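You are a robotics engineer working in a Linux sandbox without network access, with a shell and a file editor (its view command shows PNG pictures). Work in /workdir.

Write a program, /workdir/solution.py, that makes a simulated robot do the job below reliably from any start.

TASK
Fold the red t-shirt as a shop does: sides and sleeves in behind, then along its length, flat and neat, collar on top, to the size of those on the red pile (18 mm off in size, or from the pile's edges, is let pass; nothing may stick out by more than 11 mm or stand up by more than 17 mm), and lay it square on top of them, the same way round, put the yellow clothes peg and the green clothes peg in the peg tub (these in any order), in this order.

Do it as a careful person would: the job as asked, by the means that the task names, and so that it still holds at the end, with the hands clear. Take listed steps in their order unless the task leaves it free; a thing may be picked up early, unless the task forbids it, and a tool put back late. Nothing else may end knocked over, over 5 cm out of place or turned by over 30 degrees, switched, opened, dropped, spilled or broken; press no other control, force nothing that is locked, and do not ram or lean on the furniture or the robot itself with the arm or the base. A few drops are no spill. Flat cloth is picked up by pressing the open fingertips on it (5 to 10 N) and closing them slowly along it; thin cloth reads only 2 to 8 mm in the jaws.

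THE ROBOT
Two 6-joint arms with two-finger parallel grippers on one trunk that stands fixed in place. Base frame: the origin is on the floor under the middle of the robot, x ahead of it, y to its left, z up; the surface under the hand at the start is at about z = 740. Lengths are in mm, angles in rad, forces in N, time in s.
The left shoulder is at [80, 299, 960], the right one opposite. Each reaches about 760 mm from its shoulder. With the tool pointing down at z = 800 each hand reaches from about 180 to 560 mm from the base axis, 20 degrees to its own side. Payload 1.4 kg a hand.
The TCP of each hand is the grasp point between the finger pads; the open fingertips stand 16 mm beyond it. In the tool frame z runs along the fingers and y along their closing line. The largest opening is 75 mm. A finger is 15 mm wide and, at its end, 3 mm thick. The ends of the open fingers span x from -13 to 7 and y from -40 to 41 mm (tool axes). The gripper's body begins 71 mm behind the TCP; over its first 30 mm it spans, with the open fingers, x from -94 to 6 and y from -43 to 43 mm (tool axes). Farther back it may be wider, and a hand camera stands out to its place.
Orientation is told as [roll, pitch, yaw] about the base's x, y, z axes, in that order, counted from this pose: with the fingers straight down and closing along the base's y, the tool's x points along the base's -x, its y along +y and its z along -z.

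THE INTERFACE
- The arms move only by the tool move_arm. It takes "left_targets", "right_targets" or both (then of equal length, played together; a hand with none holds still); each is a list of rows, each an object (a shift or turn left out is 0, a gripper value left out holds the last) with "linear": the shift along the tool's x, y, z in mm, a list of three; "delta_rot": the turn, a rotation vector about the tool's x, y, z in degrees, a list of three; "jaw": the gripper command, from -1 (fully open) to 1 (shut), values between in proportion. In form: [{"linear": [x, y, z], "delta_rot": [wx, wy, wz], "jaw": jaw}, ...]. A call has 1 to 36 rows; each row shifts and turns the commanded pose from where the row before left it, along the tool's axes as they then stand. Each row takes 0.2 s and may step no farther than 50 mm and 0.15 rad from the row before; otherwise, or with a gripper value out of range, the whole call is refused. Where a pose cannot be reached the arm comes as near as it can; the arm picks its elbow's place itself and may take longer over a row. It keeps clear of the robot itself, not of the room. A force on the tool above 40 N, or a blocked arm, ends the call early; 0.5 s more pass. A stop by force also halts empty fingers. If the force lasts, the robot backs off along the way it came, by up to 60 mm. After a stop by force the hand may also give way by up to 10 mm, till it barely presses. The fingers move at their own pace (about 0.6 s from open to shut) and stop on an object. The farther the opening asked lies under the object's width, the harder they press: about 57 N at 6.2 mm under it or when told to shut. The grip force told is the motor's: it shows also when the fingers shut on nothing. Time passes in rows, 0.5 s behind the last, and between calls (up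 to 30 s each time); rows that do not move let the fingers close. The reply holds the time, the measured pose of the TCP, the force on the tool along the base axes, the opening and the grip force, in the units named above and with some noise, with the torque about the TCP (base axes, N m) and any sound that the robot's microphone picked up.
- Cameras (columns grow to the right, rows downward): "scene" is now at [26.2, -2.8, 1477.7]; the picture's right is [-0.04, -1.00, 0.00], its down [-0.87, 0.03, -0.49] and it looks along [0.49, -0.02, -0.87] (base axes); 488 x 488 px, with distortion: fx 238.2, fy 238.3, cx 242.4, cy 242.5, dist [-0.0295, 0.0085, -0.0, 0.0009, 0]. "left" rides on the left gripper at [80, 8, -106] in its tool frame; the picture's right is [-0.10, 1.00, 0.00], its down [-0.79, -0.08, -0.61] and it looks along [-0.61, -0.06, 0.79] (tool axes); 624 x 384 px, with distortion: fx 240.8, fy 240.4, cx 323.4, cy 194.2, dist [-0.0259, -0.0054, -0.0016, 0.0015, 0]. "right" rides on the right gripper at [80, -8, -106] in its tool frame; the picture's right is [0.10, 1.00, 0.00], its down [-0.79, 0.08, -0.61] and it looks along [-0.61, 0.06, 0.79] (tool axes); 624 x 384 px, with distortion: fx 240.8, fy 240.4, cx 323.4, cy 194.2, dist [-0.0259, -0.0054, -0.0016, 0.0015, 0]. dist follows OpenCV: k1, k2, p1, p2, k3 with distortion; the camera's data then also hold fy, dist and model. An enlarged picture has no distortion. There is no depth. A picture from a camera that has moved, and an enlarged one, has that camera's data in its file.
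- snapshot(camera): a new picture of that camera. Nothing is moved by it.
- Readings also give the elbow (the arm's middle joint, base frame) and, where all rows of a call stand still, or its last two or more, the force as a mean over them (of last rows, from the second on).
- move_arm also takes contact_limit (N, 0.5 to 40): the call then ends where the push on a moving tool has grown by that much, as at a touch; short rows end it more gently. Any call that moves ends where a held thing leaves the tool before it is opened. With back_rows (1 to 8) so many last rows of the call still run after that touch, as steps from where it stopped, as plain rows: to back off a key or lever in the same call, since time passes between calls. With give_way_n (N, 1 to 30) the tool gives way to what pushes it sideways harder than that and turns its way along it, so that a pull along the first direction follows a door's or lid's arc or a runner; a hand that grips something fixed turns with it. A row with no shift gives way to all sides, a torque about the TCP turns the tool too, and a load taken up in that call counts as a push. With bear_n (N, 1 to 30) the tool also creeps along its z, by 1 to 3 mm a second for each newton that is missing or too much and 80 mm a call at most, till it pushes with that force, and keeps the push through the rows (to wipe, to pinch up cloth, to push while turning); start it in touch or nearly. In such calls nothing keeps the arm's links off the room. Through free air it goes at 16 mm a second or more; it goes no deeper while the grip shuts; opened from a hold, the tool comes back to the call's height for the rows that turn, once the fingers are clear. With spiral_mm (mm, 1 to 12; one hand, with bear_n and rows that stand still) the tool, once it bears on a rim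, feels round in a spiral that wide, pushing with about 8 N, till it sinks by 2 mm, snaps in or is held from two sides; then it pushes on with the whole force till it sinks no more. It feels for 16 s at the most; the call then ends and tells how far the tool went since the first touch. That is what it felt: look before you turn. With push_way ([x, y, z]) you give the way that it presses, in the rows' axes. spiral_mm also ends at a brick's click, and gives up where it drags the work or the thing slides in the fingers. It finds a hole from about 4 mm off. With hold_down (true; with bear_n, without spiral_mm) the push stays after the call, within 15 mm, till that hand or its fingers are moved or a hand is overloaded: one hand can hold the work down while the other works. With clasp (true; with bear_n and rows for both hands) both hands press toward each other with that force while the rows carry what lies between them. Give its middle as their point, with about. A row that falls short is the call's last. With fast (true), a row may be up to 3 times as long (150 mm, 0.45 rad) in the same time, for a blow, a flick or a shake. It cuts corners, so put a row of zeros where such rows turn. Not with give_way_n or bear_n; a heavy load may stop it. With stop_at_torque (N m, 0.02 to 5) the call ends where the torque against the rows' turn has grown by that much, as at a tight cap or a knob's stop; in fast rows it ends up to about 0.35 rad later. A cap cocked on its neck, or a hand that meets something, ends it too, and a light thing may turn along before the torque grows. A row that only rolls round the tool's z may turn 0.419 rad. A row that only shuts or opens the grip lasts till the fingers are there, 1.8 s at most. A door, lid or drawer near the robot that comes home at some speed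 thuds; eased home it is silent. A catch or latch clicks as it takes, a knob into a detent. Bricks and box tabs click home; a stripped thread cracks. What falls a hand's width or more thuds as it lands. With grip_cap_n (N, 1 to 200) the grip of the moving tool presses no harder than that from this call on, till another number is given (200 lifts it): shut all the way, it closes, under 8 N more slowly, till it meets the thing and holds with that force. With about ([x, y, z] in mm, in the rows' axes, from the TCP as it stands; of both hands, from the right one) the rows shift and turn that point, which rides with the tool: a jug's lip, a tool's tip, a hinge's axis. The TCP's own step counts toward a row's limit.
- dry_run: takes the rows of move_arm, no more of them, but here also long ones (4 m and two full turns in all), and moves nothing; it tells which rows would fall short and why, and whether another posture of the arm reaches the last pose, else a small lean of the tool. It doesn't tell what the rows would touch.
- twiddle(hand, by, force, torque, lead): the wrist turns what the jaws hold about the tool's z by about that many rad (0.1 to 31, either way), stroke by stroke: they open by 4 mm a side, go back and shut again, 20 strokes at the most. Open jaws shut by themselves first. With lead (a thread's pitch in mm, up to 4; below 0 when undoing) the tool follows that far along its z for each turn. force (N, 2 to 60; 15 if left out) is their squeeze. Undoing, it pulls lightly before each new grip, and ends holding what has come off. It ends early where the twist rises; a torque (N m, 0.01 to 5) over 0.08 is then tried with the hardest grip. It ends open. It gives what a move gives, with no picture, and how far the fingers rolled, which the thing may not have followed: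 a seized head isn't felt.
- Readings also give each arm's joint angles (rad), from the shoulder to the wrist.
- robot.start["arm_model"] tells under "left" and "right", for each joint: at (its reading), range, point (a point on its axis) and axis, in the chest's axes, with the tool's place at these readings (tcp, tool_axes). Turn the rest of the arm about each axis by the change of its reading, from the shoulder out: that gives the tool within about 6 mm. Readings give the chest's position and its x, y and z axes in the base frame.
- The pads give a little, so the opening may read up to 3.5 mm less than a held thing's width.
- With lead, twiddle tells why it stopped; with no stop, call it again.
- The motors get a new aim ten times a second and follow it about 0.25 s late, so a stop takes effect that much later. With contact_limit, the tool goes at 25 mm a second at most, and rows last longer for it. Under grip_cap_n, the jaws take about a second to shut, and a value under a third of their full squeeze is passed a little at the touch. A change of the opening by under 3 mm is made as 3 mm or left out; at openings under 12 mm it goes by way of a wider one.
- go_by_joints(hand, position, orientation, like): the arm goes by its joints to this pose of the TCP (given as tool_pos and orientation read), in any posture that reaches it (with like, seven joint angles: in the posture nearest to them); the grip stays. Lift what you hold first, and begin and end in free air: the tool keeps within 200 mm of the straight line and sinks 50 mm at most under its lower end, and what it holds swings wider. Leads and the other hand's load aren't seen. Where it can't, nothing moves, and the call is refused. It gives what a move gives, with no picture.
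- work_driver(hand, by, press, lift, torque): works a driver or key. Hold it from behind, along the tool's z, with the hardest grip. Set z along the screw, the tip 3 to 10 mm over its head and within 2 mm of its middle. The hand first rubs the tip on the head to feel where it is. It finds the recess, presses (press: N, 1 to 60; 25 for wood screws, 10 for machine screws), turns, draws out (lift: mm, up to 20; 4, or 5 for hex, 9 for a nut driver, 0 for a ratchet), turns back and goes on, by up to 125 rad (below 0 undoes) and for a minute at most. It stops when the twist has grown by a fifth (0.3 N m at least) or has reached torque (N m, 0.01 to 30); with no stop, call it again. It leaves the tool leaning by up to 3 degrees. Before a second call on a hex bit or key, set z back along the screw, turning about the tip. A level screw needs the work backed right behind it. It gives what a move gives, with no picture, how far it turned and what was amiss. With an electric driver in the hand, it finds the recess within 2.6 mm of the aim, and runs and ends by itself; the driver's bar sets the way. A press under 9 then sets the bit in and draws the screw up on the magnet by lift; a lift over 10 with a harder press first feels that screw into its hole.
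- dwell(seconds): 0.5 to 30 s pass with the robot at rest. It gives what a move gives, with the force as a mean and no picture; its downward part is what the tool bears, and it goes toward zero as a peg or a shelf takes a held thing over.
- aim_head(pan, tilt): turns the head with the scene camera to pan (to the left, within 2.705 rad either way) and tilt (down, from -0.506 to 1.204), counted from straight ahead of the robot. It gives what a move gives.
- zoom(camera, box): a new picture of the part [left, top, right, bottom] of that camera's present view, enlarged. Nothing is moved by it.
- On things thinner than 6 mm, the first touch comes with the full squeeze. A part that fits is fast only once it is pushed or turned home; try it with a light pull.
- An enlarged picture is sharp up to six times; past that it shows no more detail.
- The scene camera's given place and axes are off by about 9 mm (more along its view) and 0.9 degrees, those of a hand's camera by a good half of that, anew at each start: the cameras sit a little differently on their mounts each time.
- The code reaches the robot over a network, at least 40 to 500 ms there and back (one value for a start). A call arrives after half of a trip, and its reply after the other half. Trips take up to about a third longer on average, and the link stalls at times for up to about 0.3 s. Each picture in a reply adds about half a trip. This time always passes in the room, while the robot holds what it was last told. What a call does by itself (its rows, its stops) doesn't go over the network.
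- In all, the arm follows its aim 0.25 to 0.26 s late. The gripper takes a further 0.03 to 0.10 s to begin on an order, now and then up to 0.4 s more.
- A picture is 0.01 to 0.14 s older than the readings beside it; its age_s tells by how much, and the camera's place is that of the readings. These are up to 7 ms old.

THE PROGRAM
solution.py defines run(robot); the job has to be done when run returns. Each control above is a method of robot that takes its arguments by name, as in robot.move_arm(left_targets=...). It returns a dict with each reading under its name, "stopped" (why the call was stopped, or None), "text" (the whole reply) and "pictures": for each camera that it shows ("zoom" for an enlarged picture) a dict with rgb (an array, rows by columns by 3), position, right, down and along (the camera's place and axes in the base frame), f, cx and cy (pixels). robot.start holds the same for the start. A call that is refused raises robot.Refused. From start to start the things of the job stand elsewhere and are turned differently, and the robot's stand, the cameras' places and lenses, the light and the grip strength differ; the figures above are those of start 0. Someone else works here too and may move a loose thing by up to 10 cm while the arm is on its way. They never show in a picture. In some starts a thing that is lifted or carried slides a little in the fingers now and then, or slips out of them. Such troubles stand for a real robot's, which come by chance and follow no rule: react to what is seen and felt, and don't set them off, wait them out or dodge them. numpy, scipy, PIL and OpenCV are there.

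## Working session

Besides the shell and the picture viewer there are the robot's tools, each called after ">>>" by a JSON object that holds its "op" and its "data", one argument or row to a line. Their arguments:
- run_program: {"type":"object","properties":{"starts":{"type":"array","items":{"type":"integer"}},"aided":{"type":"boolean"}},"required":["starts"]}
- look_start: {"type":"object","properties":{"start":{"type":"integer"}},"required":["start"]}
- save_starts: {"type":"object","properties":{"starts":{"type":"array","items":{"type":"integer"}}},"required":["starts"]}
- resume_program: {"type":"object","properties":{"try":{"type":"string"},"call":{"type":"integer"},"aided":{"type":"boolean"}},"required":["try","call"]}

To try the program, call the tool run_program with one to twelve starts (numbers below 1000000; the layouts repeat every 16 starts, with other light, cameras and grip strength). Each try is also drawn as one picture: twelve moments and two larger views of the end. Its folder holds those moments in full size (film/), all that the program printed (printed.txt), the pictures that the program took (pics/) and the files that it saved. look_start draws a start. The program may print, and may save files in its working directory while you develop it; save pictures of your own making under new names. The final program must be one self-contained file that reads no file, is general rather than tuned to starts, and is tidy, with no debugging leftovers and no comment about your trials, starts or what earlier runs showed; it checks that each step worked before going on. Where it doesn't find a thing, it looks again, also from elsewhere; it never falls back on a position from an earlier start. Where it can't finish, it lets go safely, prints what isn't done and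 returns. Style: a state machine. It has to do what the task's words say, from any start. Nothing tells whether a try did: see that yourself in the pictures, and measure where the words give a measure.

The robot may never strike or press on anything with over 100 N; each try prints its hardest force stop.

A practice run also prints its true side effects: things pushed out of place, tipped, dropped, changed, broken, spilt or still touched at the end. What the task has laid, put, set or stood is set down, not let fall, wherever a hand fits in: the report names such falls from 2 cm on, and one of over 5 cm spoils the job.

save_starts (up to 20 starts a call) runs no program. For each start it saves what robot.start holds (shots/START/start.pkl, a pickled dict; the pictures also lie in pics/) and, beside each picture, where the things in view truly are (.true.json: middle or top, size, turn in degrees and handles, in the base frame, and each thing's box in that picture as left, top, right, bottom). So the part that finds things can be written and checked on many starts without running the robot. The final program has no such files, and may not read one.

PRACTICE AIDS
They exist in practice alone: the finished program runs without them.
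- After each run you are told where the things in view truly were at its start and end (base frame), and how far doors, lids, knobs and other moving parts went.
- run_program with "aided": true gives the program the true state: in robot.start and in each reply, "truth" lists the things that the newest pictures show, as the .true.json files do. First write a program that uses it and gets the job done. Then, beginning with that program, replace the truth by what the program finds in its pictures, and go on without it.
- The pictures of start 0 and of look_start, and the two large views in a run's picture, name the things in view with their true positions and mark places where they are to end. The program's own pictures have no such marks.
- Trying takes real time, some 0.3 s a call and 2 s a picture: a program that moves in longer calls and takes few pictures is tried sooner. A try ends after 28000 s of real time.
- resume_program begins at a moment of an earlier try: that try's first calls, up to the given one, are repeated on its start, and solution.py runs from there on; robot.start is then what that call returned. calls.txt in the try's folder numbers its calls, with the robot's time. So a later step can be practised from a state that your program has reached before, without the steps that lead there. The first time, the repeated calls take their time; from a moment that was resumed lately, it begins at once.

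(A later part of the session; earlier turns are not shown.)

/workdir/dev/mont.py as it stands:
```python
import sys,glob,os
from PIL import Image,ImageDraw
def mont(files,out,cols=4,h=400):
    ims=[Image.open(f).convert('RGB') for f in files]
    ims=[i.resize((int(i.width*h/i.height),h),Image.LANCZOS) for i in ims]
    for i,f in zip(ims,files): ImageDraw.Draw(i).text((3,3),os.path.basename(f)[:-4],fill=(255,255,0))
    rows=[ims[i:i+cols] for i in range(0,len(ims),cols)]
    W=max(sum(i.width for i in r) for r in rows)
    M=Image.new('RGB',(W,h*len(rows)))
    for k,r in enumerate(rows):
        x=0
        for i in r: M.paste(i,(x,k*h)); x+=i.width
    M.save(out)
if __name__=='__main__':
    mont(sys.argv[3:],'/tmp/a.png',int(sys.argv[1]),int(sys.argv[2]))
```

>>> {"op": "run_program", "data": {
  "starts": [0,1,2,3,4,5,6,7,8,9,12,15],
  "aided": true
}}

```text
start 0: the program ran to its end; ended at 329 s after 273 calls; force stops 1, the hardest at 40 N; side effects: ts pile was pushed out of place; ts pile is still touched; ts tee is still touched; picture: runs/026_start0/film.png
truly, at the start (base frame, mm): red t-shirt middle [457.0, -104.0, 742.0], its own corners (two of the hem, then the upper outer ends) [[197.0, 78.0, 742.0], [197.0, -286.0, 743.0], [584.0, -378.0, 742.0], [584.0, 170.0, 742.0]], the middle of its top edge [681.0, -104.0, 742.0], 100% lying open; yellow clothes peg middle [304.0, 363.0, 748.0], turned 162.0 degrees; tub top [435.0, 290.0, 744.0], turned -90.0 degrees; green clothes peg middle [339.0, 225.0, 748.0], turned -67.0 degrees; peg tub middle [435.0, 290.0, 760.0], turned -90.0 degrees
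truly, at the end (base frame, mm): red t-shirt middle [391.0, -194.0, 780.0], its own corners (two of the hem, then the upper outer ends) [[343.0, -158.0, 820.0], [253.0, -206.0, 801.0], [489.0, -194.0, 769.0], [513.0, -184.0, 741.0]], the middle of its top edge [539.0, -263.0, 742.0], 33% lying open; folded red t-shirt middle [356.0, -133.0, 770.0], turned -86.0 degrees; folded red t-shirt middle [363.0, -134.0, 750.0], turned -83.0 degrees; peg tub middle [435.0, 290.0, 760.0], turned -90.0 degrees
trouble in pat stopped in row 5 (left hand): the force on the tool passed its limit at 40 N (the readings are from after the stop); the commanded pose is now the measured one
t 328.6

start 1: the program ran to its end; ended at 269 s after 196 calls; force stops 1, the hardest at 40 N; side effects: ts pile was pushed out of place; ts pile is still touched; picture: runs/026_start1/film.png
truly, at the start (base frame, mm): red t-shirt middle [448.0, -185.0, 742.0], its own corners (two of the hem, then the upper outer ends) [[186.0, -6.0, 742.0], [191.0, -371.0, 743.0], [578.0, -458.0, 742.0], [571.0, 91.0, 742.0]], the middle of its top edge [672.0, -182.0, 742.0], 100% lying open; yellow clothes peg middle [345.0, 145.0, 748.0], turned -109.0 degrees; tub top [435.0, 190.0, 744.0], turned -90.0 degrees; green clothes peg middle [238.0, 128.0, 748.0], turned 124.0 degrees; peg tub middle [435.0, 190.0, 760.0], turned -90.0 degrees
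truly, at the end (base frame, mm): red t-shirt middle [637.0, -135.0, 753.0], its own corners (two of the hem, then the upper outer ends) [[671.0, -87.0, 751.0], [713.0, -180.0, 752.0], [683.0, -94.0, 752.0], [689.0, -171.0, 757.0]], the middle of its top edge [769.0, -132.0, 742.0], 29% lying open; yellow clothes peg middle [345.0, 145.0, 748.0], turned -109.0 degrees; tub top [435.0, 190.0, 744.0], turned -90.0 degrees; green clothes peg middle [238.0, 128.0, 748.0], turned 124.0 degrees; folded red t-shirt middle [324.0, -357.0, 770.0], turned -90.0 degrees; folded red t-shirt middle [321.0, -366.0, 750.0], turned -93.0 degrees; peg tub middle [435.0, 190.0, 760.0], turned -90.0 degrees
trouble in fetch_pile stopped in row 5 (right hand): the force on the tool passed its limit at 40 N (the readings are from after the stop); the commanded pose is now the measured one
t 269.1

start 2: the program ran to its end; ended at 483 s after 297 calls; force stops 2, the hardest at 40 N; side effects: ts pile was pushed out of place; picture: runs/026_start2/film.png
truly, at the start (base frame, mm): red t-shirt middle [507.0, -250.0, 742.0], its own corners (two of the hem, then the upper outer ends) [[242.0, -75.0, 742.0], [253.0, -439.0, 743.0], [641.0, -521.0, 742.0], [626.0, 28.0, 742.0]], the middle of its top edge [731.0, -244.0, 742.0], 100% lying open; yellow clothes peg middle [382.0, 193.0, 748.0], turned 110.0 degrees; tub top [485.0, 140.0, 744.0], turned -90.0 degrees; green clothes peg middle [364.0, -13.0, 748.0], turned -179.0 degrees; peg tub middle [485.0, 140.0, 760.0], turned -90.0 degrees
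truly, at the end (base frame, mm): red t-shirt middle [645.0, -111.0, 753.0], its own corners (two of the hem, then the upper outer ends) [[700.0, -71.0, 747.0], [693.0, -143.0, 756.0], [710.0, -90.0, 741.0], [695.0, -148.0, 765.0]], the middle of its top edge [785.0, -96.0, 742.0], 31% lying open; yellow clothes peg middle [382.0, 193.0, 748.0], turned 110.0 degrees; tub top [485.0, 140.0, 744.0], turned -90.0 degrees; green clothes peg middle [363.0, 70.0, 748.0], turned -178.0 degrees; folded red t-shirt middle [406.0, -399.0, 750.0], turned -89.0 degrees; folded red t-shirt middle [408.0, -400.0, 771.0], turned -91.0 degrees; peg tub middle [485.0, 140.0, 760.0], turned -90.0 degrees
trouble in return_pile stopped in row 9 (right hand): the force on the tool passed its limit at 40 N (the readings are from after the stop); the commanded pose is now the measured one
t 482.6

start 3: the program ran to its end; ended at 250 s after 213 calls; force stops 1, the hardest at 40 N; side effects: ts pile was pushed out of place; picture: runs/026_start3/film.png
truly, at the start (base frame, mm): red t-shirt middle [494.0, -245.0, 742.0], its own corners (two of the hem, then the upper outer ends) [[234.0, -63.0, 742.0], [234.0, -427.0, 743.0], [621.0, -520.0, 743.0], [621.0, 29.0, 743.0]], the middle of its top edge [718.0, -245.0, 742.0], 100% lying open; yellow clothes peg middle [335.0, 137.0, 748.0], turned -81.0 degrees; tub top [485.0, 140.0, 744.0], turned -90.0 degrees; green clothes peg middle [342.0, 43.0, 748.0], turned -178.0 degrees; peg tub middle [485.0, 140.0, 760.0], turned -90.0 degrees
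truly, at the end (base frame, mm): red t-shirt middle [591.0, -109.0, 755.0], its own corners (two of the hem, then the upper outer ends) [[545.0, -52.0, 787.0], [524.0, -99.0, 778.0], [677.0, -100.0, 741.0], [647.0, -171.0, 745.0]], the middle of its top edge [751.0, -167.0, 742.0], 32% lying open; yellow clothes peg middle [335.0, 137.0, 748.0], turned -81.0 degrees; tub top [485.0, 140.0, 744.0], turned -90.0 degrees; green clothes peg middle [342.0, 43.0, 748.0], turned -178.0 degrees; peg tub middle [485.0, 140.0, 760.0], turned -90.0 degrees; folded red t-shirt middle [359.0, -87.0, 771.0], turned -106.0 degrees; folded red t-shirt middle [342.0, -99.0, 750.0], turned -110.0 degrees
trouble in tow the hands cannot both reach the shirt
t 250.0

start 4: the program ran to its end; ended at 353 s after 274 calls; force stops 0; side effects: ts pile was pushed out of place; picture: runs/026_start4/film.png
truly, at the start (base frame, mm): red t-shirt middle [494.0, -295.0, 742.0], its own corners (two of the hem, then the upper outer ends) [[234.0, -113.0, 742.0], [234.0, -477.0, 743.0], [621.0, -569.0, 743.0], [621.0, -21.0, 743.0]], the middle of its top edge [718.0, -295.0, 742.0], 100% lying open; yellow clothes peg middle [322.0, 144.0, 748.0], turned -77.0 degrees; tub top [485.0, 90.0, 744.0], turned -90.0 degrees; green clothes peg middle [310.0, 54.0, 748.0], turned -146.0 degrees; peg tub middle [485.0, 90.0, 760.0], turned -90.0 degrees
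truly, at the end (base frame, mm): red t-shirt middle [392.0, -406.0, 792.0], its own corners (two of the hem, then the upper outer ends) [[456.0, -380.0, 795.0], [444.0, -450.0, 800.0], [455.0, -383.0, 790.0], [434.0, -445.0, 808.0]], the middle of its top edge [496.0, -418.0, 748.0], 27% lying open; yellow clothes peg middle [322.0, 144.0, 748.0], turned -77.0 degrees; tub top [487.0, 96.0, 744.0], turned -91.0 degrees; green clothes peg middle [310.0, 54.0, 748.0], turned -146.0 degrees; peg tub middle [487.0, 96.0, 760.0], turned -91.0 degrees; folded red t-shirt middle [333.0, -404.0, 771.0], turned -96.0 degrees; folded red t-shirt middle [363.0, -409.0, 750.0], turned -95.0 degrees
trouble in return_pile the right hand cannot reach [ 358. -277.  870.]
t 352.3

start 5: the program ran to its end; ended at 248 s after 191 calls; force stops 0; side effects: ts tee on the floor; picture: runs/026_start5/film.png
truly, at the start (base frame, mm): red t-shirt middle [524.0, -289.0, 742.0], its own corners (two of the hem, then the upper outer ends) [[270.0, -99.0, 742.0], [259.0, -464.0, 743.0], [642.0, -567.0, 743.0], [659.0, -19.0, 742.0]], the middle of its top edge [748.0, -296.0, 742.0], 100% lying open; yellow clothes peg middle [337.0, 168.0, 748.0], turned -113.0 degrees; tub top [535.0, 90.0, 744.0], turned -90.0 degrees; green clothes peg middle [391.0, 12.0, 748.0], turned 108.0 degrees; peg tub middle [535.0, 90.0, 760.0], turned -90.0 degrees
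truly, at the end (base frame, mm): red t-shirt middle [249.0, -148.0, 31.0], its own corners (two of the hem, then the upper outer ends) [[354.0, -101.0, 17.0], [315.0, -207.0, 21.0], [305.0, -125.0, 11.0], [237.0, -174.0, 27.0]], the middle of its top edge [278.0, -252.0, 26.0], 21% lying open; yellow clothes peg middle [337.0, 168.0, 748.0], turned -113.0 degrees; tub top [535.0, 90.0, 744.0], turned -90.0 degrees; green clothes peg middle [390.0, 38.0, 748.0], turned 179.0 degrees; folded red t-shirt middle [457.0, -684.0, 771.0], turned -110.0 degrees; folded red t-shirt middle [452.0, -689.0, 750.0], turned -113.0 degrees; peg tub middle [535.0, 90.0, 760.0], turned -90.0 degrees
trouble in roll the shirt is not in view
t 247.3

start 6: the program ran to its end; ended at 365 s after 254 calls; force stops 1, the hardest at 40 N; side effects: ts pile was pushed out of place; picture: runs/026_start6/film.png
truly, at the start (base frame, mm): red t-shirt middle [444.0, -245.0, 742.0], its own corners (two of the hem, then the upper outer ends) [[184.0, -63.0, 742.0], [184.0, -427.0, 743.0], [571.0, -520.0, 743.0], [571.0, 29.0, 743.0]], the middle of its top edge [668.0, -245.0, 742.0], 100% lying open; yellow clothes peg middle [217.0, 217.0, 748.0], turned -1.0 degrees; tub top [435.0, 140.0, 744.0], turned -90.0 degrees; green clothes peg middle [281.0, 74.0, 748.0], turned 4.0 degrees; peg tub middle [435.0, 140.0, 760.0], turned -90.0 degrees
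truly, at the end (base frame, mm): red t-shirt middle [603.0, -115.0, 756.0], its own corners (two of the hem, then the upper outer ends) [[527.0, -72.0, 745.0], [523.0, -149.0, 766.0], [678.0, -96.0, 741.0], [694.0, -140.0, 745.0]], the middle of its top edge [790.0, -100.0, 742.0], 39% lying open; yellow clothes peg middle [217.0, 217.0, 748.0], turned -1.0 degrees; green clothes peg middle [281.0, 74.0, 748.0], turned 4.0 degrees; folded red t-shirt middle [358.0, -128.0, 771.0], turned -97.0 degrees; folded red t-shirt middle [372.0, -138.0, 750.0], turned -94.0 degrees; peg tub middle [435.0, 140.0, 760.0], turned -90.0 degrees
trouble in tow left hand would fall short: row 4 (row 4: the arm would meet the other arm; short by 20.0 mm and 0.122 rad; another posture of the arm reaches the last pose)
right hand would fall short: row 4, 9, 11 
t 363.1

start 7: the program ran to its end; ended at 213 s after 156 calls; force stops 0; side effects: ts tee is still touched; picture: runs/026_start7/film.png
truly, at the start (base frame, mm): red t-shirt middle [459.0, -194.0, 742.0], its own corners (two of the hem, then the upper outer ends) [[196.0, -17.0, 742.0], [203.0, -382.0, 743.0], [591.0, -466.0, 743.0], [580.0, 83.0, 742.0]], the middle of its top edge [683.0, -189.0, 742.0], 100% lying open; yellow clothes peg middle [282.0, 242.0, 748.0], turned 173.0 degrees; tub top [435.0, 190.0, 744.0], turned -90.0 degrees; green clothes peg middle [350.0, 44.0, 748.0], turned -141.0 degrees; peg tub middle [435.0, 190.0, 760.0], turned -90.0 degrees
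truly, at the end (base frame, mm): red t-shirt middle [433.0, -142.0, 801.0], its own corners (two of the hem, then the upper outer ends) [[338.0, -90.0, 742.0], [394.0, -174.0, 743.0], [436.0, -109.0, 741.0], [460.0, -186.0, 758.0]], the middle of its top edge [549.0, -139.0, 742.0], 25% lying open; yellow clothes peg middle [282.0, 242.0, 748.0], turned 173.0 degrees; tub top [435.0, 190.0, 744.0], turned -90.0 degrees; green clothes peg middle [350.0, 44.0, 748.0], turned -141.0 degrees; peg tub middle [435.0, 190.0, 760.0], turned -90.0 degrees; folded red t-shirt middle [347.0, -588.0, 771.0], turned -102.0 degrees; folded red t-shirt middle [343.0, -601.0, 750.0], turned -105.0 degrees
trouble in roll left hand would fall short: row 12, 13, 14 (row 12: the arm would meet the robot's body; short by 5.0 mm and 0.017 rad; no clear posture reaches the last pose from here)
right hand would fall short: r
t 211.6

start 8: the program ran to its end; ended at 205 s after 171 calls; force stops 0; side effects: ts tee is still touched; picture: runs/026_start8/film.png
truly, at the start (base frame, mm): red t-shirt middle [494.0, -95.0, 742.0], its own corners (two of the hem, then the upper outer ends) [[234.0, 87.0, 742.0], [234.0, -277.0, 743.0], [621.0, -370.0, 743.0], [621.0, 179.0, 743.0]], the middle of its top edge [718.0, -95.0, 742.0], 100% lying open; yellow clothes peg middle [362.0, 314.0, 748.0], turned 3.0 degrees; tub top [485.0, 290.0, 744.0], turned -90.0 degrees; green clothes peg middle [265.0, 125.0, 748.0], turned 168.0 degrees; peg tub middle [485.0, 290.0, 760.0], turned -90.0 degrees; folded red t-shirt middle [361.0, -420.0, 771.0], turned -88.0 degrees
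truly, at the end (base frame, mm): red t-shirt middle [248.0, -132.0, 773.0], its own corners (two of the hem, then the upper outer ends) [[332.0, -64.0, 742.0], [290.0, -172.0, 755.0], [288.0, -124.0, 745.0], [291.0, -149.0, 757.0]], the middle of its top edge [378.0, -132.0, 742.0], 27% lying open; yellow clothes peg middle [362.0, 314.0, 748.0], turned 3.0 degrees; tub top [485.0, 290.0, 744.0], turned -90.0 degrees; green clothes peg middle [265.0, 125.0, 748.0], turned 168.0 degrees; folded red t-shirt middle [361.0, -420.0, 771.0], turned -88.0 degrees; folded red t-shirt middle [359.0, -427.0, 750.0], turned -91.0 degrees
trouble in roll left hand would fall short: row 1, 2, 3, 4, 6 (row 1: the arm would meet the robot's body; short by 23.0 mm and 0.105 rad; no clear posture reaches the last pose from here; it does with the tool turne
t 204.1

start 9: the program ran to its end; ended at 356 s after 261 calls; force stops 0; side effects: ts pile was pushed out of place; picture: runs/026_start9/film.png
truly, at the start (base frame, mm): red t-shirt middle [454.0, -89.0, 742.0], its own corners (two of the hem, then the upper outer ends) [[186.0, 82.0, 742.0], [203.0, -283.0, 743.0], [593.0, -357.0, 742.0], [568.0, 191.0, 742.0]], the middle of its top edge [678.0, -79.0, 742.0], 100% lying open; yellow clothes peg middle [219.0, 344.0, 748.0], turned -113.0 degrees; tub top [435.0, 290.0, 744.0], turned -90.0 degrees; green clothes peg middle [264.0, 244.0, 748.0], turned 26.0 degrees; peg tub middle [435.0, 290.0, 760.0], turned -90.0 degrees
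truly, at the end (base frame, mm): red t-shirt middle [335.0, -146.0, 785.0], its own corners (two of the hem, then the upper outer ends) [[293.0, -96.0, 788.0], [226.0, -183.0, 792.0], [443.0, -117.0, 769.0], [435.0, -205.0, 782.0]], the middle of its top edge [507.0, -172.0, 742.0], 38% lying open; yellow clothes peg middle [219.0, 344.0, 748.0], turned -113.0 degrees; green clothes peg middle [264.0, 244.0, 748.0], turned 26.0 degrees; folded red t-shirt middle [311.0, -139.0, 771.0], turned -93.0 degrees; folded red t-shirt middle [325.0, -143.0, 750.0], turned -92.0 degrees; peg tub middle [435.0, 290.0, 760.0], turned -90.0 degrees
trouble in pat left hand would fall short: row 4 (row 4: the arm would meet the robot's body; short by 26.0 mm and 0.07 rad; another posture of the arm reaches the last pose)
right hand would fall short: row 3, 4 (r
t 355.4

start 12: the program ran to its end; ended at 381 s after 289 calls; force stops 1, the hardest at 40 N; side effects: ts pile was pushed out of place; picture: runs/026_start12/film.png
truly, at the start (base frame, mm): red t-shirt middle [544.0, -195.0, 742.0], its own corners (two of the hem, then the upper outer ends) [[284.0, -13.0, 742.0], [284.0, -377.0, 743.0], [671.0, -470.0, 743.0], [671.0, 79.0, 743.0]], the middle of its top edge [768.0, -195.0, 742.0], 100% lying open; yellow clothes peg middle [299.0, 234.0, 748.0], turned 112.0 degrees; tub top [486.0, 226.0, 744.0], turned 57.0 degrees; green clothes peg middle [440.0, 34.0, 748.0], turned 178.0 degrees; peg tub middle [486.0, 226.0, 760.0], turned 57.0 degrees
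truly, at the end (base frame, mm): red t-shirt middle [661.0, -140.0, 752.0], its own corners (two of the hem, then the upper outer ends) [[705.0, -91.0, 755.0], [701.0, -183.0, 755.0], [709.0, -97.0, 746.0], [700.0, -182.0, 763.0]], the middle of its top edge [787.0, -154.0, 742.0], 30% lying open; yellow clothes peg middle [299.0, 234.0, 748.0], turned 112.0 degrees; tub top [486.0, 226.0, 744.0], turned 57.0 degrees; green clothes peg middle [422.0, 36.0, 748.0], turned 176.0 degrees; peg tub middle [486.0, 226.0, 760.0], turned 57.0 degrees
t 380.5

start 15: the program ran to its end; ended at 343 s after 257 calls; force stops 0; side effects: ts pile was pushed out of place; picture: runs/026_start15/film.png
truly, at the start (base frame, mm): red t-shirt middle [515.0, -94.0, 742.0], its own corners (two of the hem, then the upper outer ends) [[259.0, 93.0, 742.0], [252.0, -272.0, 743.0], [637.0, -371.0, 742.0], [647.0, 178.0, 742.0]], the middle of its top edge [739.0, -98.0, 742.0], 100% lying open; yellow clothes peg middle [366.0, 388.0, 748.0], turned -112.0 degrees; tub top [485.0, 290.0, 744.0], turned -90.0 degrees; green clothes peg middle [297.0, 273.0, 748.0], turned 60.0 degrees; peg tub middle [485.0, 290.0, 760.0], turned -90.0 degrees
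truly, at the end (base frame, mm): red t-shirt middle [357.0, -110.0, 794.0], its own corners (two of the hem, then the upper outer ends) [[398.0, -77.0, 797.0], [394.0, -158.0, 799.0], [418.0, -85.0, 794.0], [396.0, -159.0, 808.0]], the middle of its top edge [466.0, -134.0, 753.0], 26% lying open; tub top [485.0, 290.0, 744.0], turned -90.0 degrees; folded red t-shirt middle [311.0, -111.0, 771.0], turned -92.0 degrees; folded red t-shirt middle [345.0, -112.0, 750.0], turned -95.0 degrees; peg tub middle [485.0, 290.0, 760.0], turned -90.0 degrees
trouble in pat left hand would fall short: row 3 (row 3: the arm would meet the robot's body; short by 13.0 mm and 0.035 rad; another posture of the arm reaches the last pose)
right hand would fall short: row 3 (row
t 342.2
```

```bash
cd /workdir && for s in 0 1 2 3 4 5 6 7 8 9 12 15; do echo "== $s $(head -1 runs/026_start$s/log.txt | cut -c1-150)"; grep -E "^(widths|grip widths|packet|roll from|missed|drag miss|slid)" runs/026_start$s/log.txt | cut -c1-150; done
```

```text
== 0 {'shift': 'grip', 'press': 7, 'at': 130, 'h': 130, 'scoop': (44, 8, 0.3, 10), 'over': 45, 'force': 12, 'pitch': 0.6, 't1': 100, 'ridge': 510, 'half': 
widths [212.8 216.8] edges [-107.1  105.4] [ 107.4 -109.2] length 487.996370201891 hem [ 216.  -110.9] hem slope -1.1826929300476827 angle -0.51373397
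grip widths [6.6, 7.4]
packet b3 [ 354.  -138.8] 6.4 widths [213.2 217.8] fold slope 4.0 size [323.9 231.9] top 320 top_z 792.0
grip widths [9.0, 9.3]
roll from 430.99389811728895 hem 521.5559866095357 to 280.5596164076447
packet d0 [ 517.4 -141.2] 1.5 widths [223.7 225.8] fold slope 0.8 size [280.7 230.2] top 276 top_z 795.0
drag miss [16.8  0.5] [-8.5 -2.3  3.1]
packet d1 [ 521.4 -140. ] 2.7 widths [217.  226.7] fold slope 5.5 size [311.9 231.1] top 306 top_z 798.0
drag miss [-5.6 10.3] [ 0.2 -4.7 12. ]
drag miss [7.7 3.6] [ 0.7 -3.7 10.3]
packet e4 [ 521.4 -141.3] 3.2 widths [219. 226.] fold slope 5.9 size [312.5 230.4] top 306 top_z 798.0
grip widths [3.8, 8.8]
missed a pinch took no cloth
grip widths [0.0, 8.2]
== 1 {'shift': 'one', 'press': 6, 'at': 130, 'h': 130, 'scoop': (56, 8, 0.22, 14), 'over': 45, 'force': 20, 'pitch': 0.6, 't1': 100, 'ridge': 510, 'half': 
widths [204.  209.2] edges [-101.4  102.2] [ 102.5 -105. ] length 486.88537168360153 hem [ 208.  -109.6] hem slope -3.205176129631011 angle -0.4572526
grip widths [8.3, 7.0]
packet b3 [ 278.3 -138.8] 5.9 widths [205.1 212.7] fold slope 5.8 size [390.7 215. ] top 385 top_z 772.0
drag miss [24.  -6.2] [4.5 0.8 4. ]
packet b4 [ 383.1 -144.4] 1.4 widths [200.9 212.4] fold slope 4.2 size [390.5 216.4] top 387 top_z 774.0
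grip widths [6.8, 8.3]
roll from 526.8658180611034 hem 483.1605656386843 to 243.27519395508278
packet d0 [ 218.  -135.8] -2.2 widths [217.9 216.1] fold slope -0.1 size [255.9 222. ] top 254 top_z 783.0
drag miss [15.4 -1.2] [-7.  -1.3  3.1]
packet d1 [ 518.1 -131.5] -0.8 widths [215.8 216.8] fold slope -0.2 size [258.9 221.5] top 257 top_z 782.0
drag miss [-25.3  18.2] [ 0.  -5.3 15.9]
== 2 {'shift': 'two', 'press': 5, 'at': 120, 'h': 130, 'scoop': (40, 8, 0.5, 14), 'over': 45, 'force': 12, 'pitch': 0.7, 't1': 100, 'ridge': 510, 'half': 2
widths [213.8 222.7] edges [-103.2  110. ] [ 109.6 -110.9] length 493.24165688955236 hem [ 213.  -106.8] hem slope -3.3901051161838205 angle -1.579909
grip widths [7.1, 4.0]
packet b3 [ 277.9 -133.7] 4.3 widths [221.1 222.3] fold slope 6.2 size [400.6 230.1] top 395 top_z 775.0
slid left [-0.9  2.2 -1.5] [-4.5  1.9  3. ]
slid right [1.1 0.9 0.4] [-1.3  0.5  2. ]
packet b4 [ 364.7 -144.6] 3.1 widths [218.8 221.3] fold slope 5.4 size [398.1 237.2] top 393 top_z 775.0
grip widths [6.8, 4.7]
roll from 514.8615002710776 hem 464.67888969429896 to 218.4372328047466
packet d0 [ 211.9 -130.9] -1.8 widths [230.5 223.9] fold slope -6.2 size [260.4 231.5] top 253 top_z 790.0
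slid left [-1.1  6.8  1.6] [-0.8  0.7  4.7]
slid right [ 3.1 -0.  -2.6] [-5.2 -0.4  2.6]
packet d1 [ 539.4 -142.8] 2.6 widths [225.5 216.4] fold slope -7.1 size [267.6 227.9] top 262 top_z 791.0
drag miss [-12.9  14.2] [ 0.7 -4.   9.8]
drag miss [9.4 9.1] [ 2.5 -4.3 11.2]
packet e4 [ 540.  -142.7] 2.6 widths [225.7 216. ] fold slope -6.4 size [266.4 227.9] top 261 top_z 791.0
missed a pinch took no cloth
grip widths [2.2, 0.0]
missed stopped in row 10 (right hand): the force on the tool passed its limit at 40 N (the readings are from after the stop); the commanded pose is no
grip widths [20.5, 19.5]
== 3 {'shift': 'grip', 'press': 7, 'at': 130, 'h': 100, 'scoop': (54, -5, 0.0, 0), 'over': 30, 'force': 20, 'pitch': 0.6, 't1': 100, 'ridge': 510, 'half': 
widths [212.  213.4] edges [-108.6  103.3] [ 105.7 -107.7] length 487.51771570199645 hem [ 212.3 -112.5] hem slope 0.0003360005773708715 angle 0.90528
grip widths [6.7, 6.3]
packet b3 [ 352.  -140.8] 6.7 widths [214.  212.7] fold slope 10.5 size [335.3 227.6] top 325 top_z 786.0
grip widths [10.4, 11.1]
roll from 433.7400092176212 hem 514.3464915418683 to 273.82877583987187
packet d0 [ 485.6 -128.6] -5.8 widths [218.9 213.2] fold slope -7.2 size [292.  225.4] top 285 top_z 799.0
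drag miss [-49.8  32.9] [ 1.9 -4.  11.6]
drag miss [50.3 40.8] [ 0.3 -5.9 13.9]
packet e4 [530.9 -89.2] -19.6 widths [212.2 219.8] fold slope -4.1 size [302.6 225.3] top 255 top_z 803.0
== 4 {'shift': 'one', 'press': 10, 'at': 150, 'h': 100, 'scoop': (44, 8, 0.3, 10), 'over': 30, 'force': 7, 'pitch': 0.7, 't1': 100, 'ridge': 510, 'half': 2
widths [207.7 210.2] edges [-110.4   97.1] [ 104.3 -104.3] length 488.44383860701606 hem [ 210.  -139.7] hem slope 0.6558548043754913 angle 0.57719244
grip widths [6.1, 8.3]
packet b3 [ 279.  -138.6] 0.6 widths [210.6 210.9] fold slope 2.3 size [391.6 217.5] top 389 top_z 769.0
drag miss [35.4 -3.5] [0.1 0.1 3.3]
packet b4 [ 377.2 -143.2] 1.8 widths [207.  213.4] fold slope 0.2 size [409.7 219.9] top 407 top_z 771.0
grip widths [6.7, 5.2]
roll from 541.4364908081999 hem 458.20239772834486 to 216.7585591213288
packet d0 [ 217.2 -137.2] -3.1 widths [213.8 220.2] fold slope -0.1 size [250.4 224.8] top 248 top_z 778.0
drag miss [33.7 -7.7] [0.4 0.6 7.2]
packet d1 [ 561.3 -136.4] -0.4 widths [210.9 218.8] fold slope -2.9 size [257.2 224. ] top 255 top_z 778.0
drag miss [-2.8  4.8] [ 0.5 -3.2  5.5]
drag miss [4.  5.7] [-0.8 -3.   6.9]
packet e4 [ 561.4 -136.4] -0.4 widths [210.9 218.9] fold slope -2.6 size [257.1 224. ] top 255 top_z 778.0
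grip widths [7.4, 3.8]
grip widths [7.4, 3.8]
== 5 {'shift': 'two', 'press': 8, 'at': 120, 'h': 100, 'scoop': (56, 8, 0.22, 14), 'over': 65, 'force': 12, 'pitch': 0.6, 't1': 100, 'ridge': 510, 'half': 
widths [220.  193.7] edges [-102.5  119.4] [ 103. -103.] length 491.7041175762107 hem [ 244.2 -108.1] hem slope 0.8562266627030941 angle -3.2202270204
grip widths [6.6, 5.6]
packet b3 [ 303.9 -133.3] 1.0 widths [218.8 194.3] fold slope 1.9 size [396.9 221. ] top 394 top_z 771.0
slid left [ 7.2  9.6 -0.5] [-1.3  0.4  5.1]
slid right [ 3.3 -1.5 -0.8] [-2.1  0.7  2.9]
packet b4 [ 351.7 -134.3] 0.2 widths [223.6 193.5] fold slope 2.8 size [410.9 228. ] top 407 top_z 778.0
grip widths [5.6, 6.4]
roll from 515.8344161680075 hem 436.1890957577793 to 191.48497818156858
== 6 {'shift': 'grip', 'press': 7, 'at': 130, 'h': 145, 'scoop': (40, 8, 0.5, 14), 'over': 65, 'force': 20, 'pitch': 0.7, 't1': 100, 'ridge': 510, 'half': 
widths [204.3 218.6] edges [-102.3  100.9] [ 105.5 -108.3] length 495.41392032129875 hem [ 208.3 -110.8] hem slope -1.9721924518159892 angle -0.261787
grip widths [7.1, 5.8]
packet b3 [ 345.3 -139.2] 5.5 widths [210.9 220.7] fold slope 2.4 size [352.3 223.7] top 349 top_z 783.0
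grip widths [9.4, 8.0]
roll from 450.6478815580099 hem 491.85864922683896 to 243.44472890554022
packet d0 [ 500.1 -133.1] 2.1 widths [216.2 237.6] fold slope -2.1 size [286.6 233.8] top 284 top_z 802.0
drag miss [19.1 -9. ] [-2.1  0.   3.4]
packet d1 [ 502.2 -133.5] -1.7 widths [210.2 235.9] fold slope -5.0 size [337.8 232.4] top 334 top_z 791.0
drag miss [16.1 -4.2] [-7.8 -2.1  3.5]
packet d2 [ 511.7 -135. ] -0.8 widths [200.3 243.8] fold slope -4.4 size [350.8 236.7] top 347 top_z 786.0
drag miss [-52.1  37.7] [-0.1 -7.  12.7]
drag miss [33.8 21.8] [ 0.3 -6.9 17.7]
packet e4 [ 514. -135.] -0.9 widths [200.6 243.9] fold slope 0.3 size [348.8 236.7] top 345 top_z 786.0
missed a pinch took no cloth
grip widths [4.1, 0.0]
missed stopped in row 12 (left hand): the force on the tool passed its limit at 40 N (the readings are from after the stop); the commanded pose is now
grip widths [4.9, 7.0]
== 7 {'shift': 'one', 'press': 4, 'at': 130, 'h': 145, 'scoop': (54, -5, 0.0, 0), 'over': 45, 'force': 12, 'pitch': 0.6, 't1': 100, 'ridge': 510, 'half': 2
widths [207.2 208.2] edges [-101.   106.1] [ 103.4 -105.5] length 490.0699424868122 hem [ 210.  -107.6] hem slope -1.9512989493730244 angle -1.0380246
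grip widths [6.3, 5.5]
packet b3 [ 279.1 -139.7] 4.7 widths [208.4 210.5] fold slope 5.9 size [393.9 215.3] top 387 top_z 779.0
drag miss [24.9 -2.8] [3.8 1.4 3.3]
packet b4 [ 320.  -142.8] 1.2 widths [201.3 212. ] fold slope -17.6 size [474.6 216.2] top 452 top_z 771.0
grip widths [6.7, 4.4]
roll from 528.482144003851 hem 358.46014929409694 to 115.39020680728476
== 8 {'shift': 'two', 'press': 3, 'at': 120, 'h': 145, 'scoop': (44, 8, 0.3, 10), 'over': 65, 'force': 12, 'pitch': 0.6, 't1': 100, 'ridge': 510, 'half': 2
widths [210.5 221.4] edges [-102.   107.7] [ 109.2 -110.4] length 489.86668109961045 hem [ 215.5 -107.2] hem slope -1.1072784552595987 angle -0.545516
grip widths [6.5, 7.3]
packet b3 [ 280.7 -135.2] 4.7 widths [221.5 217.7] fold slope 2.7 size [396.4 223.9] top 394 top_z 771.0
slid left [-1.   2.8 -0.1] [-1.4  0.8  1.5]
slid right [ 0.  -1.5  1.9] [-1.1 -0.2  1.1]
packet b4 [ 327.7 -139.5] 1.4 widths [218.2 219.1] fold slope 1.4 size [427.8 226.6] top 426 top_z 772.0
grip widths [6.9, 7.6]
roll from 510.68031914199935 hem 391.49467472017596 to 148.62799362056552
== 9 {'shift': 'grip', 'press': 7, 'at': 130, 'h': 115, 'scoop': (56, 8, 0.22, 14), 'over': 30, 'force': 12, 'pitch': 0.6, 't1': 100, 'ridge': 510, 'half':
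widths [205.7 205.7] edges [-98.7 107. ] [ 102.1 -106.3] length 488.64960587882626 hem [ 211.7 -106. ] hem slope -1.3093908172096884 angle -1.31243783
grip widths [7.7, 5.6]
packet b3 [ 352.4 -145.7] 7.4 widths [206.7 204.9] fold slope 5.7 size [351.2 215.3] top 346 top_z 781.0
grip widths [8.5, 8.2]
roll from 454.42888437203294 hem 495.26227687214094 to 253.61267099331468
packet d0 [ 480.2 -116.8] -9.2 widths [209.  211.2] fold slope -4.6 size [294.6 212.6] top 291 top_z 796.0
drag miss [23.8 -2.9] [0.1 0.2 2.4]
packet d1 [ 484.2 -125.8] -3.8 widths [205.3 207.7] fold slope -0.5 size [332.5 215.4] top 331 top_z 797.0
drag miss [22.6 -7.1] [-0.1  0.3  3. ]
packet d2 [ 495.9 -133.5] -1.9 widths [199.  212.8] fold slope 0.5 size [350.4 222.3] top 349 top_z 789.0
drag miss [5. 5.] [ 1.6 -4.5 11.7]
packet e4 [ 496.  -132.9] -2.0 widths [197.8 213.5] fold slope 0.4 size [350.5 221.8] top 349 top_z 789.0
grip widths [6.0, 4.4]
== 12 {'shift': 'one', 'press': 7, 'at': 110, 'h': 115, 'scoop': (40, 8, 0.5, 14), 'over': 30, 'force': 12, 'pitch': 0.6, 't1': 100, 'ridge': 510, 'half': 2
widths [208.7 206.2] edges [-101.8  107. ] [ 104.  -105.2] length 493.24223781741966 hem [249.2 -91.9] hem slope 0.6260048631706671 angle -5.205660439
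grip widths [6.5, 5.7]
packet b3 [ 308.4 -135.8] 2.4 widths [212.9 203.4] fold slope 4.5 size [397.8 214.2] top 393 top_z 772.0
drag miss [31.1 -4.2] [1.9 1.6 4.3]
packet b4 [ 387.4 -137.7] 0.2 widths [207.  204.7] fold slope 2.1 size [402.  212.6] top 400 top_z 775.0
grip widths [6.5, 4.9]
roll from 544.2933246217154 hem 480.7390236850119 to 234.49678586759222
packet d0 [ 212.4 -128.3] -1.8 widths [212.9 229.3] fold slope -0.7 size [254.7 230.7] top 252 top_z 782.0
drag miss [20.7 -3.3] [-3.6 -0.7  3.6]
packet d1 [ 561.  -129.9] 0.1 widths [211.  232.7] fold slope -0.3 size [253.5 232.6] top 252 top_z 785.0
drag miss [-30.9   9.5] [ 2.8 -3.6 10.4]
drag miss [10.  13.9] [ 1.6 -3.5 11.2]
packet e4 [ 561.5 -129.9] 0.0 widths [211.  232.5] fold slope -0.3 size [253.5 232.5] top 251 top_z 785.0
missed stopped in row 10 (right hand): the force on the tool passed its limit at 40 N (the readings are from after the stop); the commanded pose is no
grip widths [20.3, 20.3]
== 15 {'shift': 'two', 'press': 5, 'at': 90, 'h': 115, 'scoop': (54, -5, 0.0, 0), 'over': 45, 'force': 20, 'pitch': 0.6, 't1': 100, 'ridge': 510, 'half': 24
widths [210.4 209.3] edges [-103.   107.5] [ 104.5 -107.6] length 487.1604167651879 hem [ 210.9 -107.8] hem slope -0.6753929332060263 angle -0.5431186
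grip widths [6.2, 5.3]
packet b3 [ 276.7 -139. ] 5.4 widths [209.7 210.5] fold slope 6.6 size [395.8 216.3] top 389 top_z 769.0
slid left [ 0.4  7.8 -1.5] [-2.8  0.6  3.9]
slid right [-0.6 -0.4 -1.2] [-0.4  0.6  2.2]
packet b4 [ 333.6 -138.4] 2.2 widths [210.2 207.7] fold slope 6.4 size [423.6 229.6] top 417 top_z 771.0
grip widths [6.7, 8.1]
roll from 507.197065807096 hem 404.01208125190976 to 163.85166448672186
packet d0 [ 208.2 -137.2] -7.5 widths [216.6 225.7] fold slope -2.1 size [244.2 228.1] top 242 top_z 785.0
slid left [9.7 2.2 1.6] [-5.7  2.4  3.8]
slid right [ 0.8 -3.3 -1.5] [-3.5  0.5  3. ]
packet d1 [ 508.7 -131.9] -4.0 widths [212.9 224.1] fold slope -2.5 size [250.1 224.5] top 247 top_z 782.0
drag miss [-54.6  28.9] [ 1.1 -5.4 12.3]
drag miss [31.2 23.3] [ 1.5 -6.4 16.9]
packet e4 [ 513.6 -112.6] -10.6 widths [204.  229.6] fold slope -3.5 size [246.9 226.6] top 241 top_z 786.0
grip widths [8.3, 6.9]
```

```bash
cd /workdir && ls runs/026_start{0,1,2,3,4,5,6,7,8,9,12,15}/b3.jpg >/dev/null && python3 dev/mont.py 6 320 runs/026_start{0,1,2,3,4,5,6,7,8,9,12,15}/b3.jpg runs/026_start{0,3,6,9}/b2.jpg runs/026_start{1,2,4,5,7,8,12,15}/b4.jpg
```

```text
(no output)
```

View /tmp/a.png

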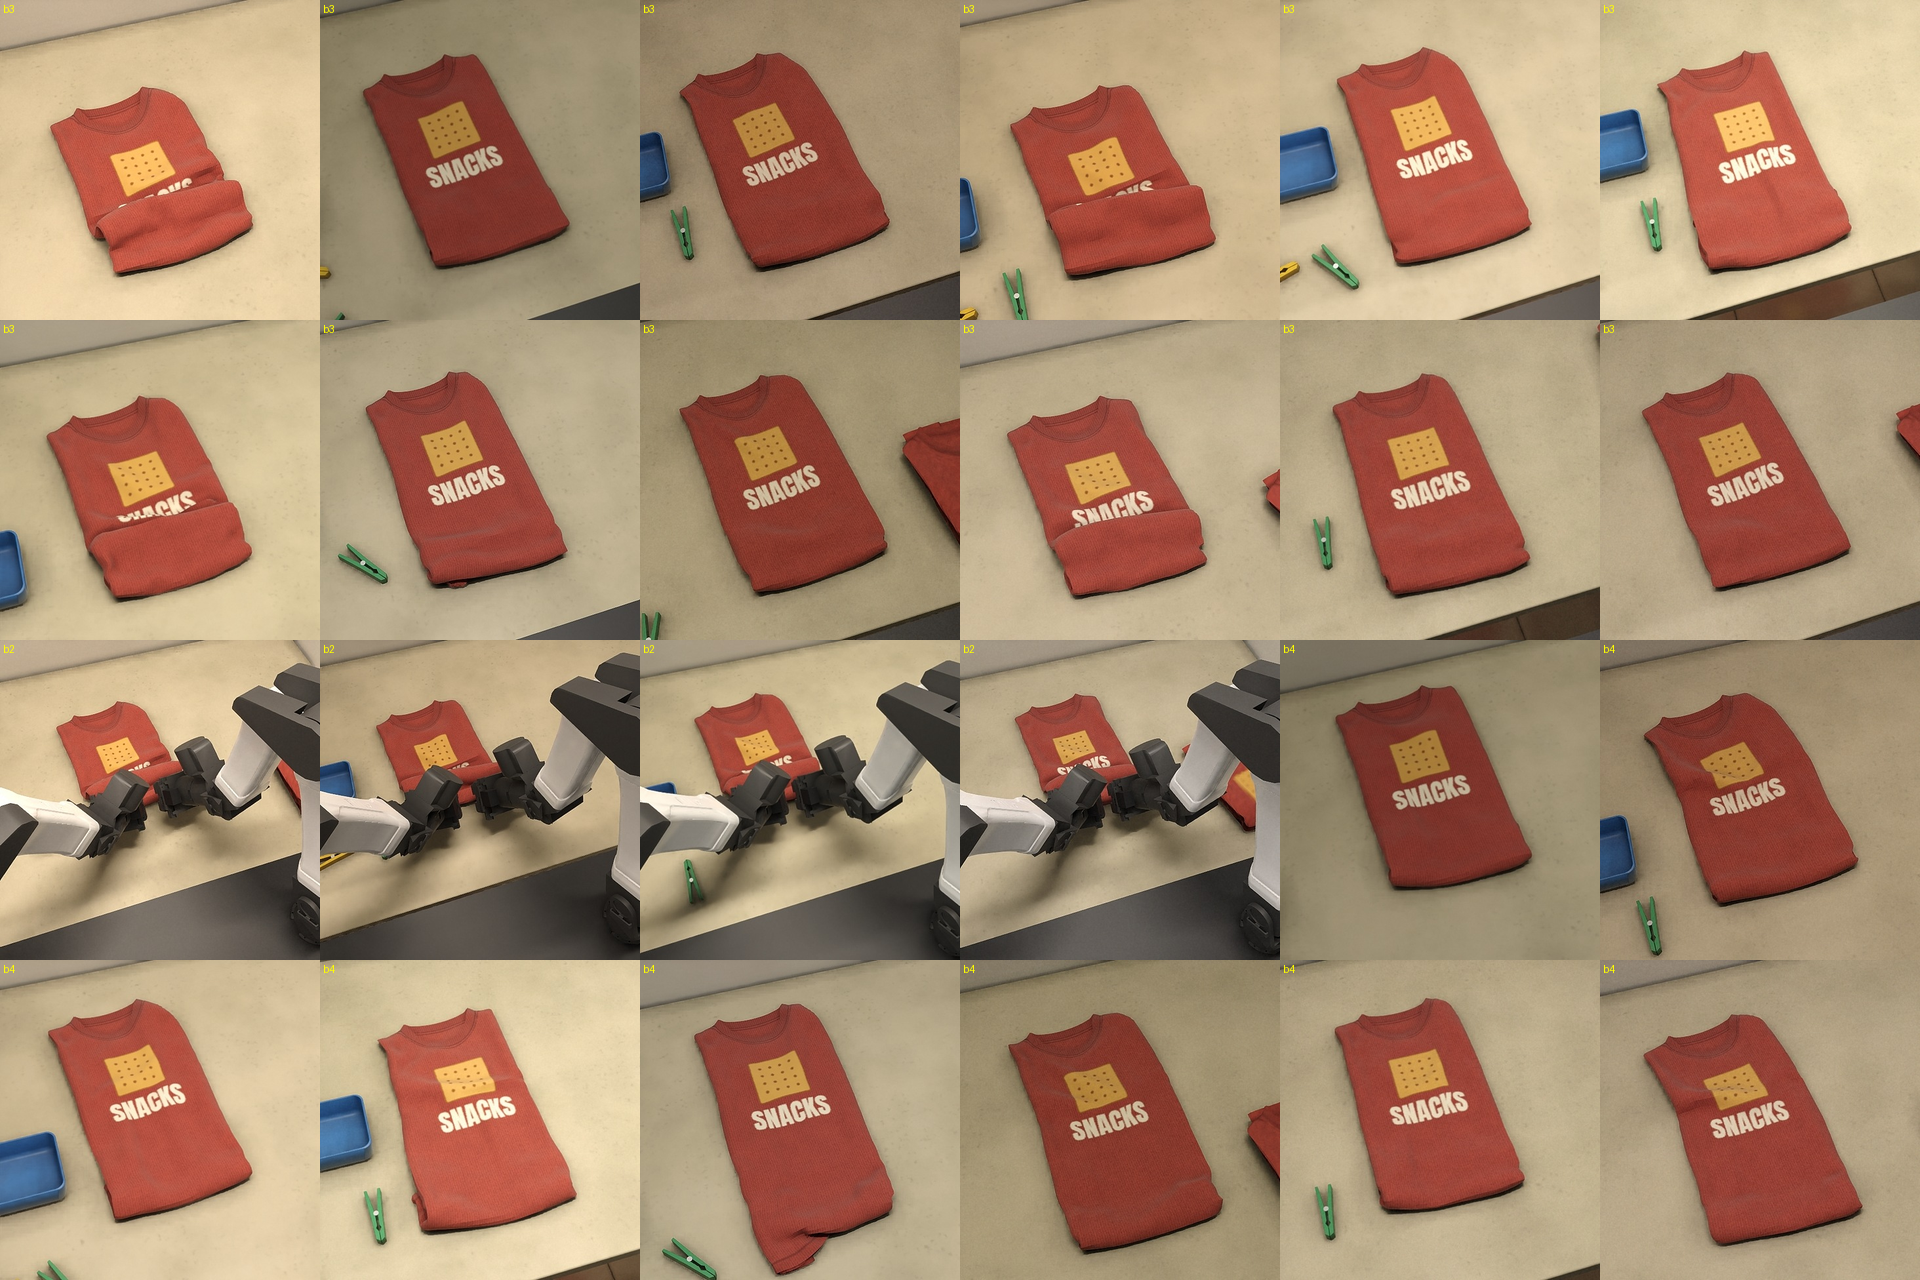

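```bash
cd /workdir && ls runs/026_start{1,2,4,12,15}/{c1,c2,d0,d1}.jpg >/dev/null && python3 dev/mont.py 5 380 runs/026_start{1,2,4,12,15}/c2.jpg runs/026_start{1,2,4,12,15}/d0.jpg runs/026_start{1,2,4,12,15}/d1.jpg; cp /tmp/a.png /tmp/b.png; ls runs/026_start{4,15}/{e2,e3,f0,f1,f2,f3}.jpg >/dev/null && python3 dev/mont.py 4 420 runs/026_start4/{e3,f0,f2,f3}.jpg runs/026_start15/{e3,f0,f2,f3}.jpg
```

```text
(no output)
```

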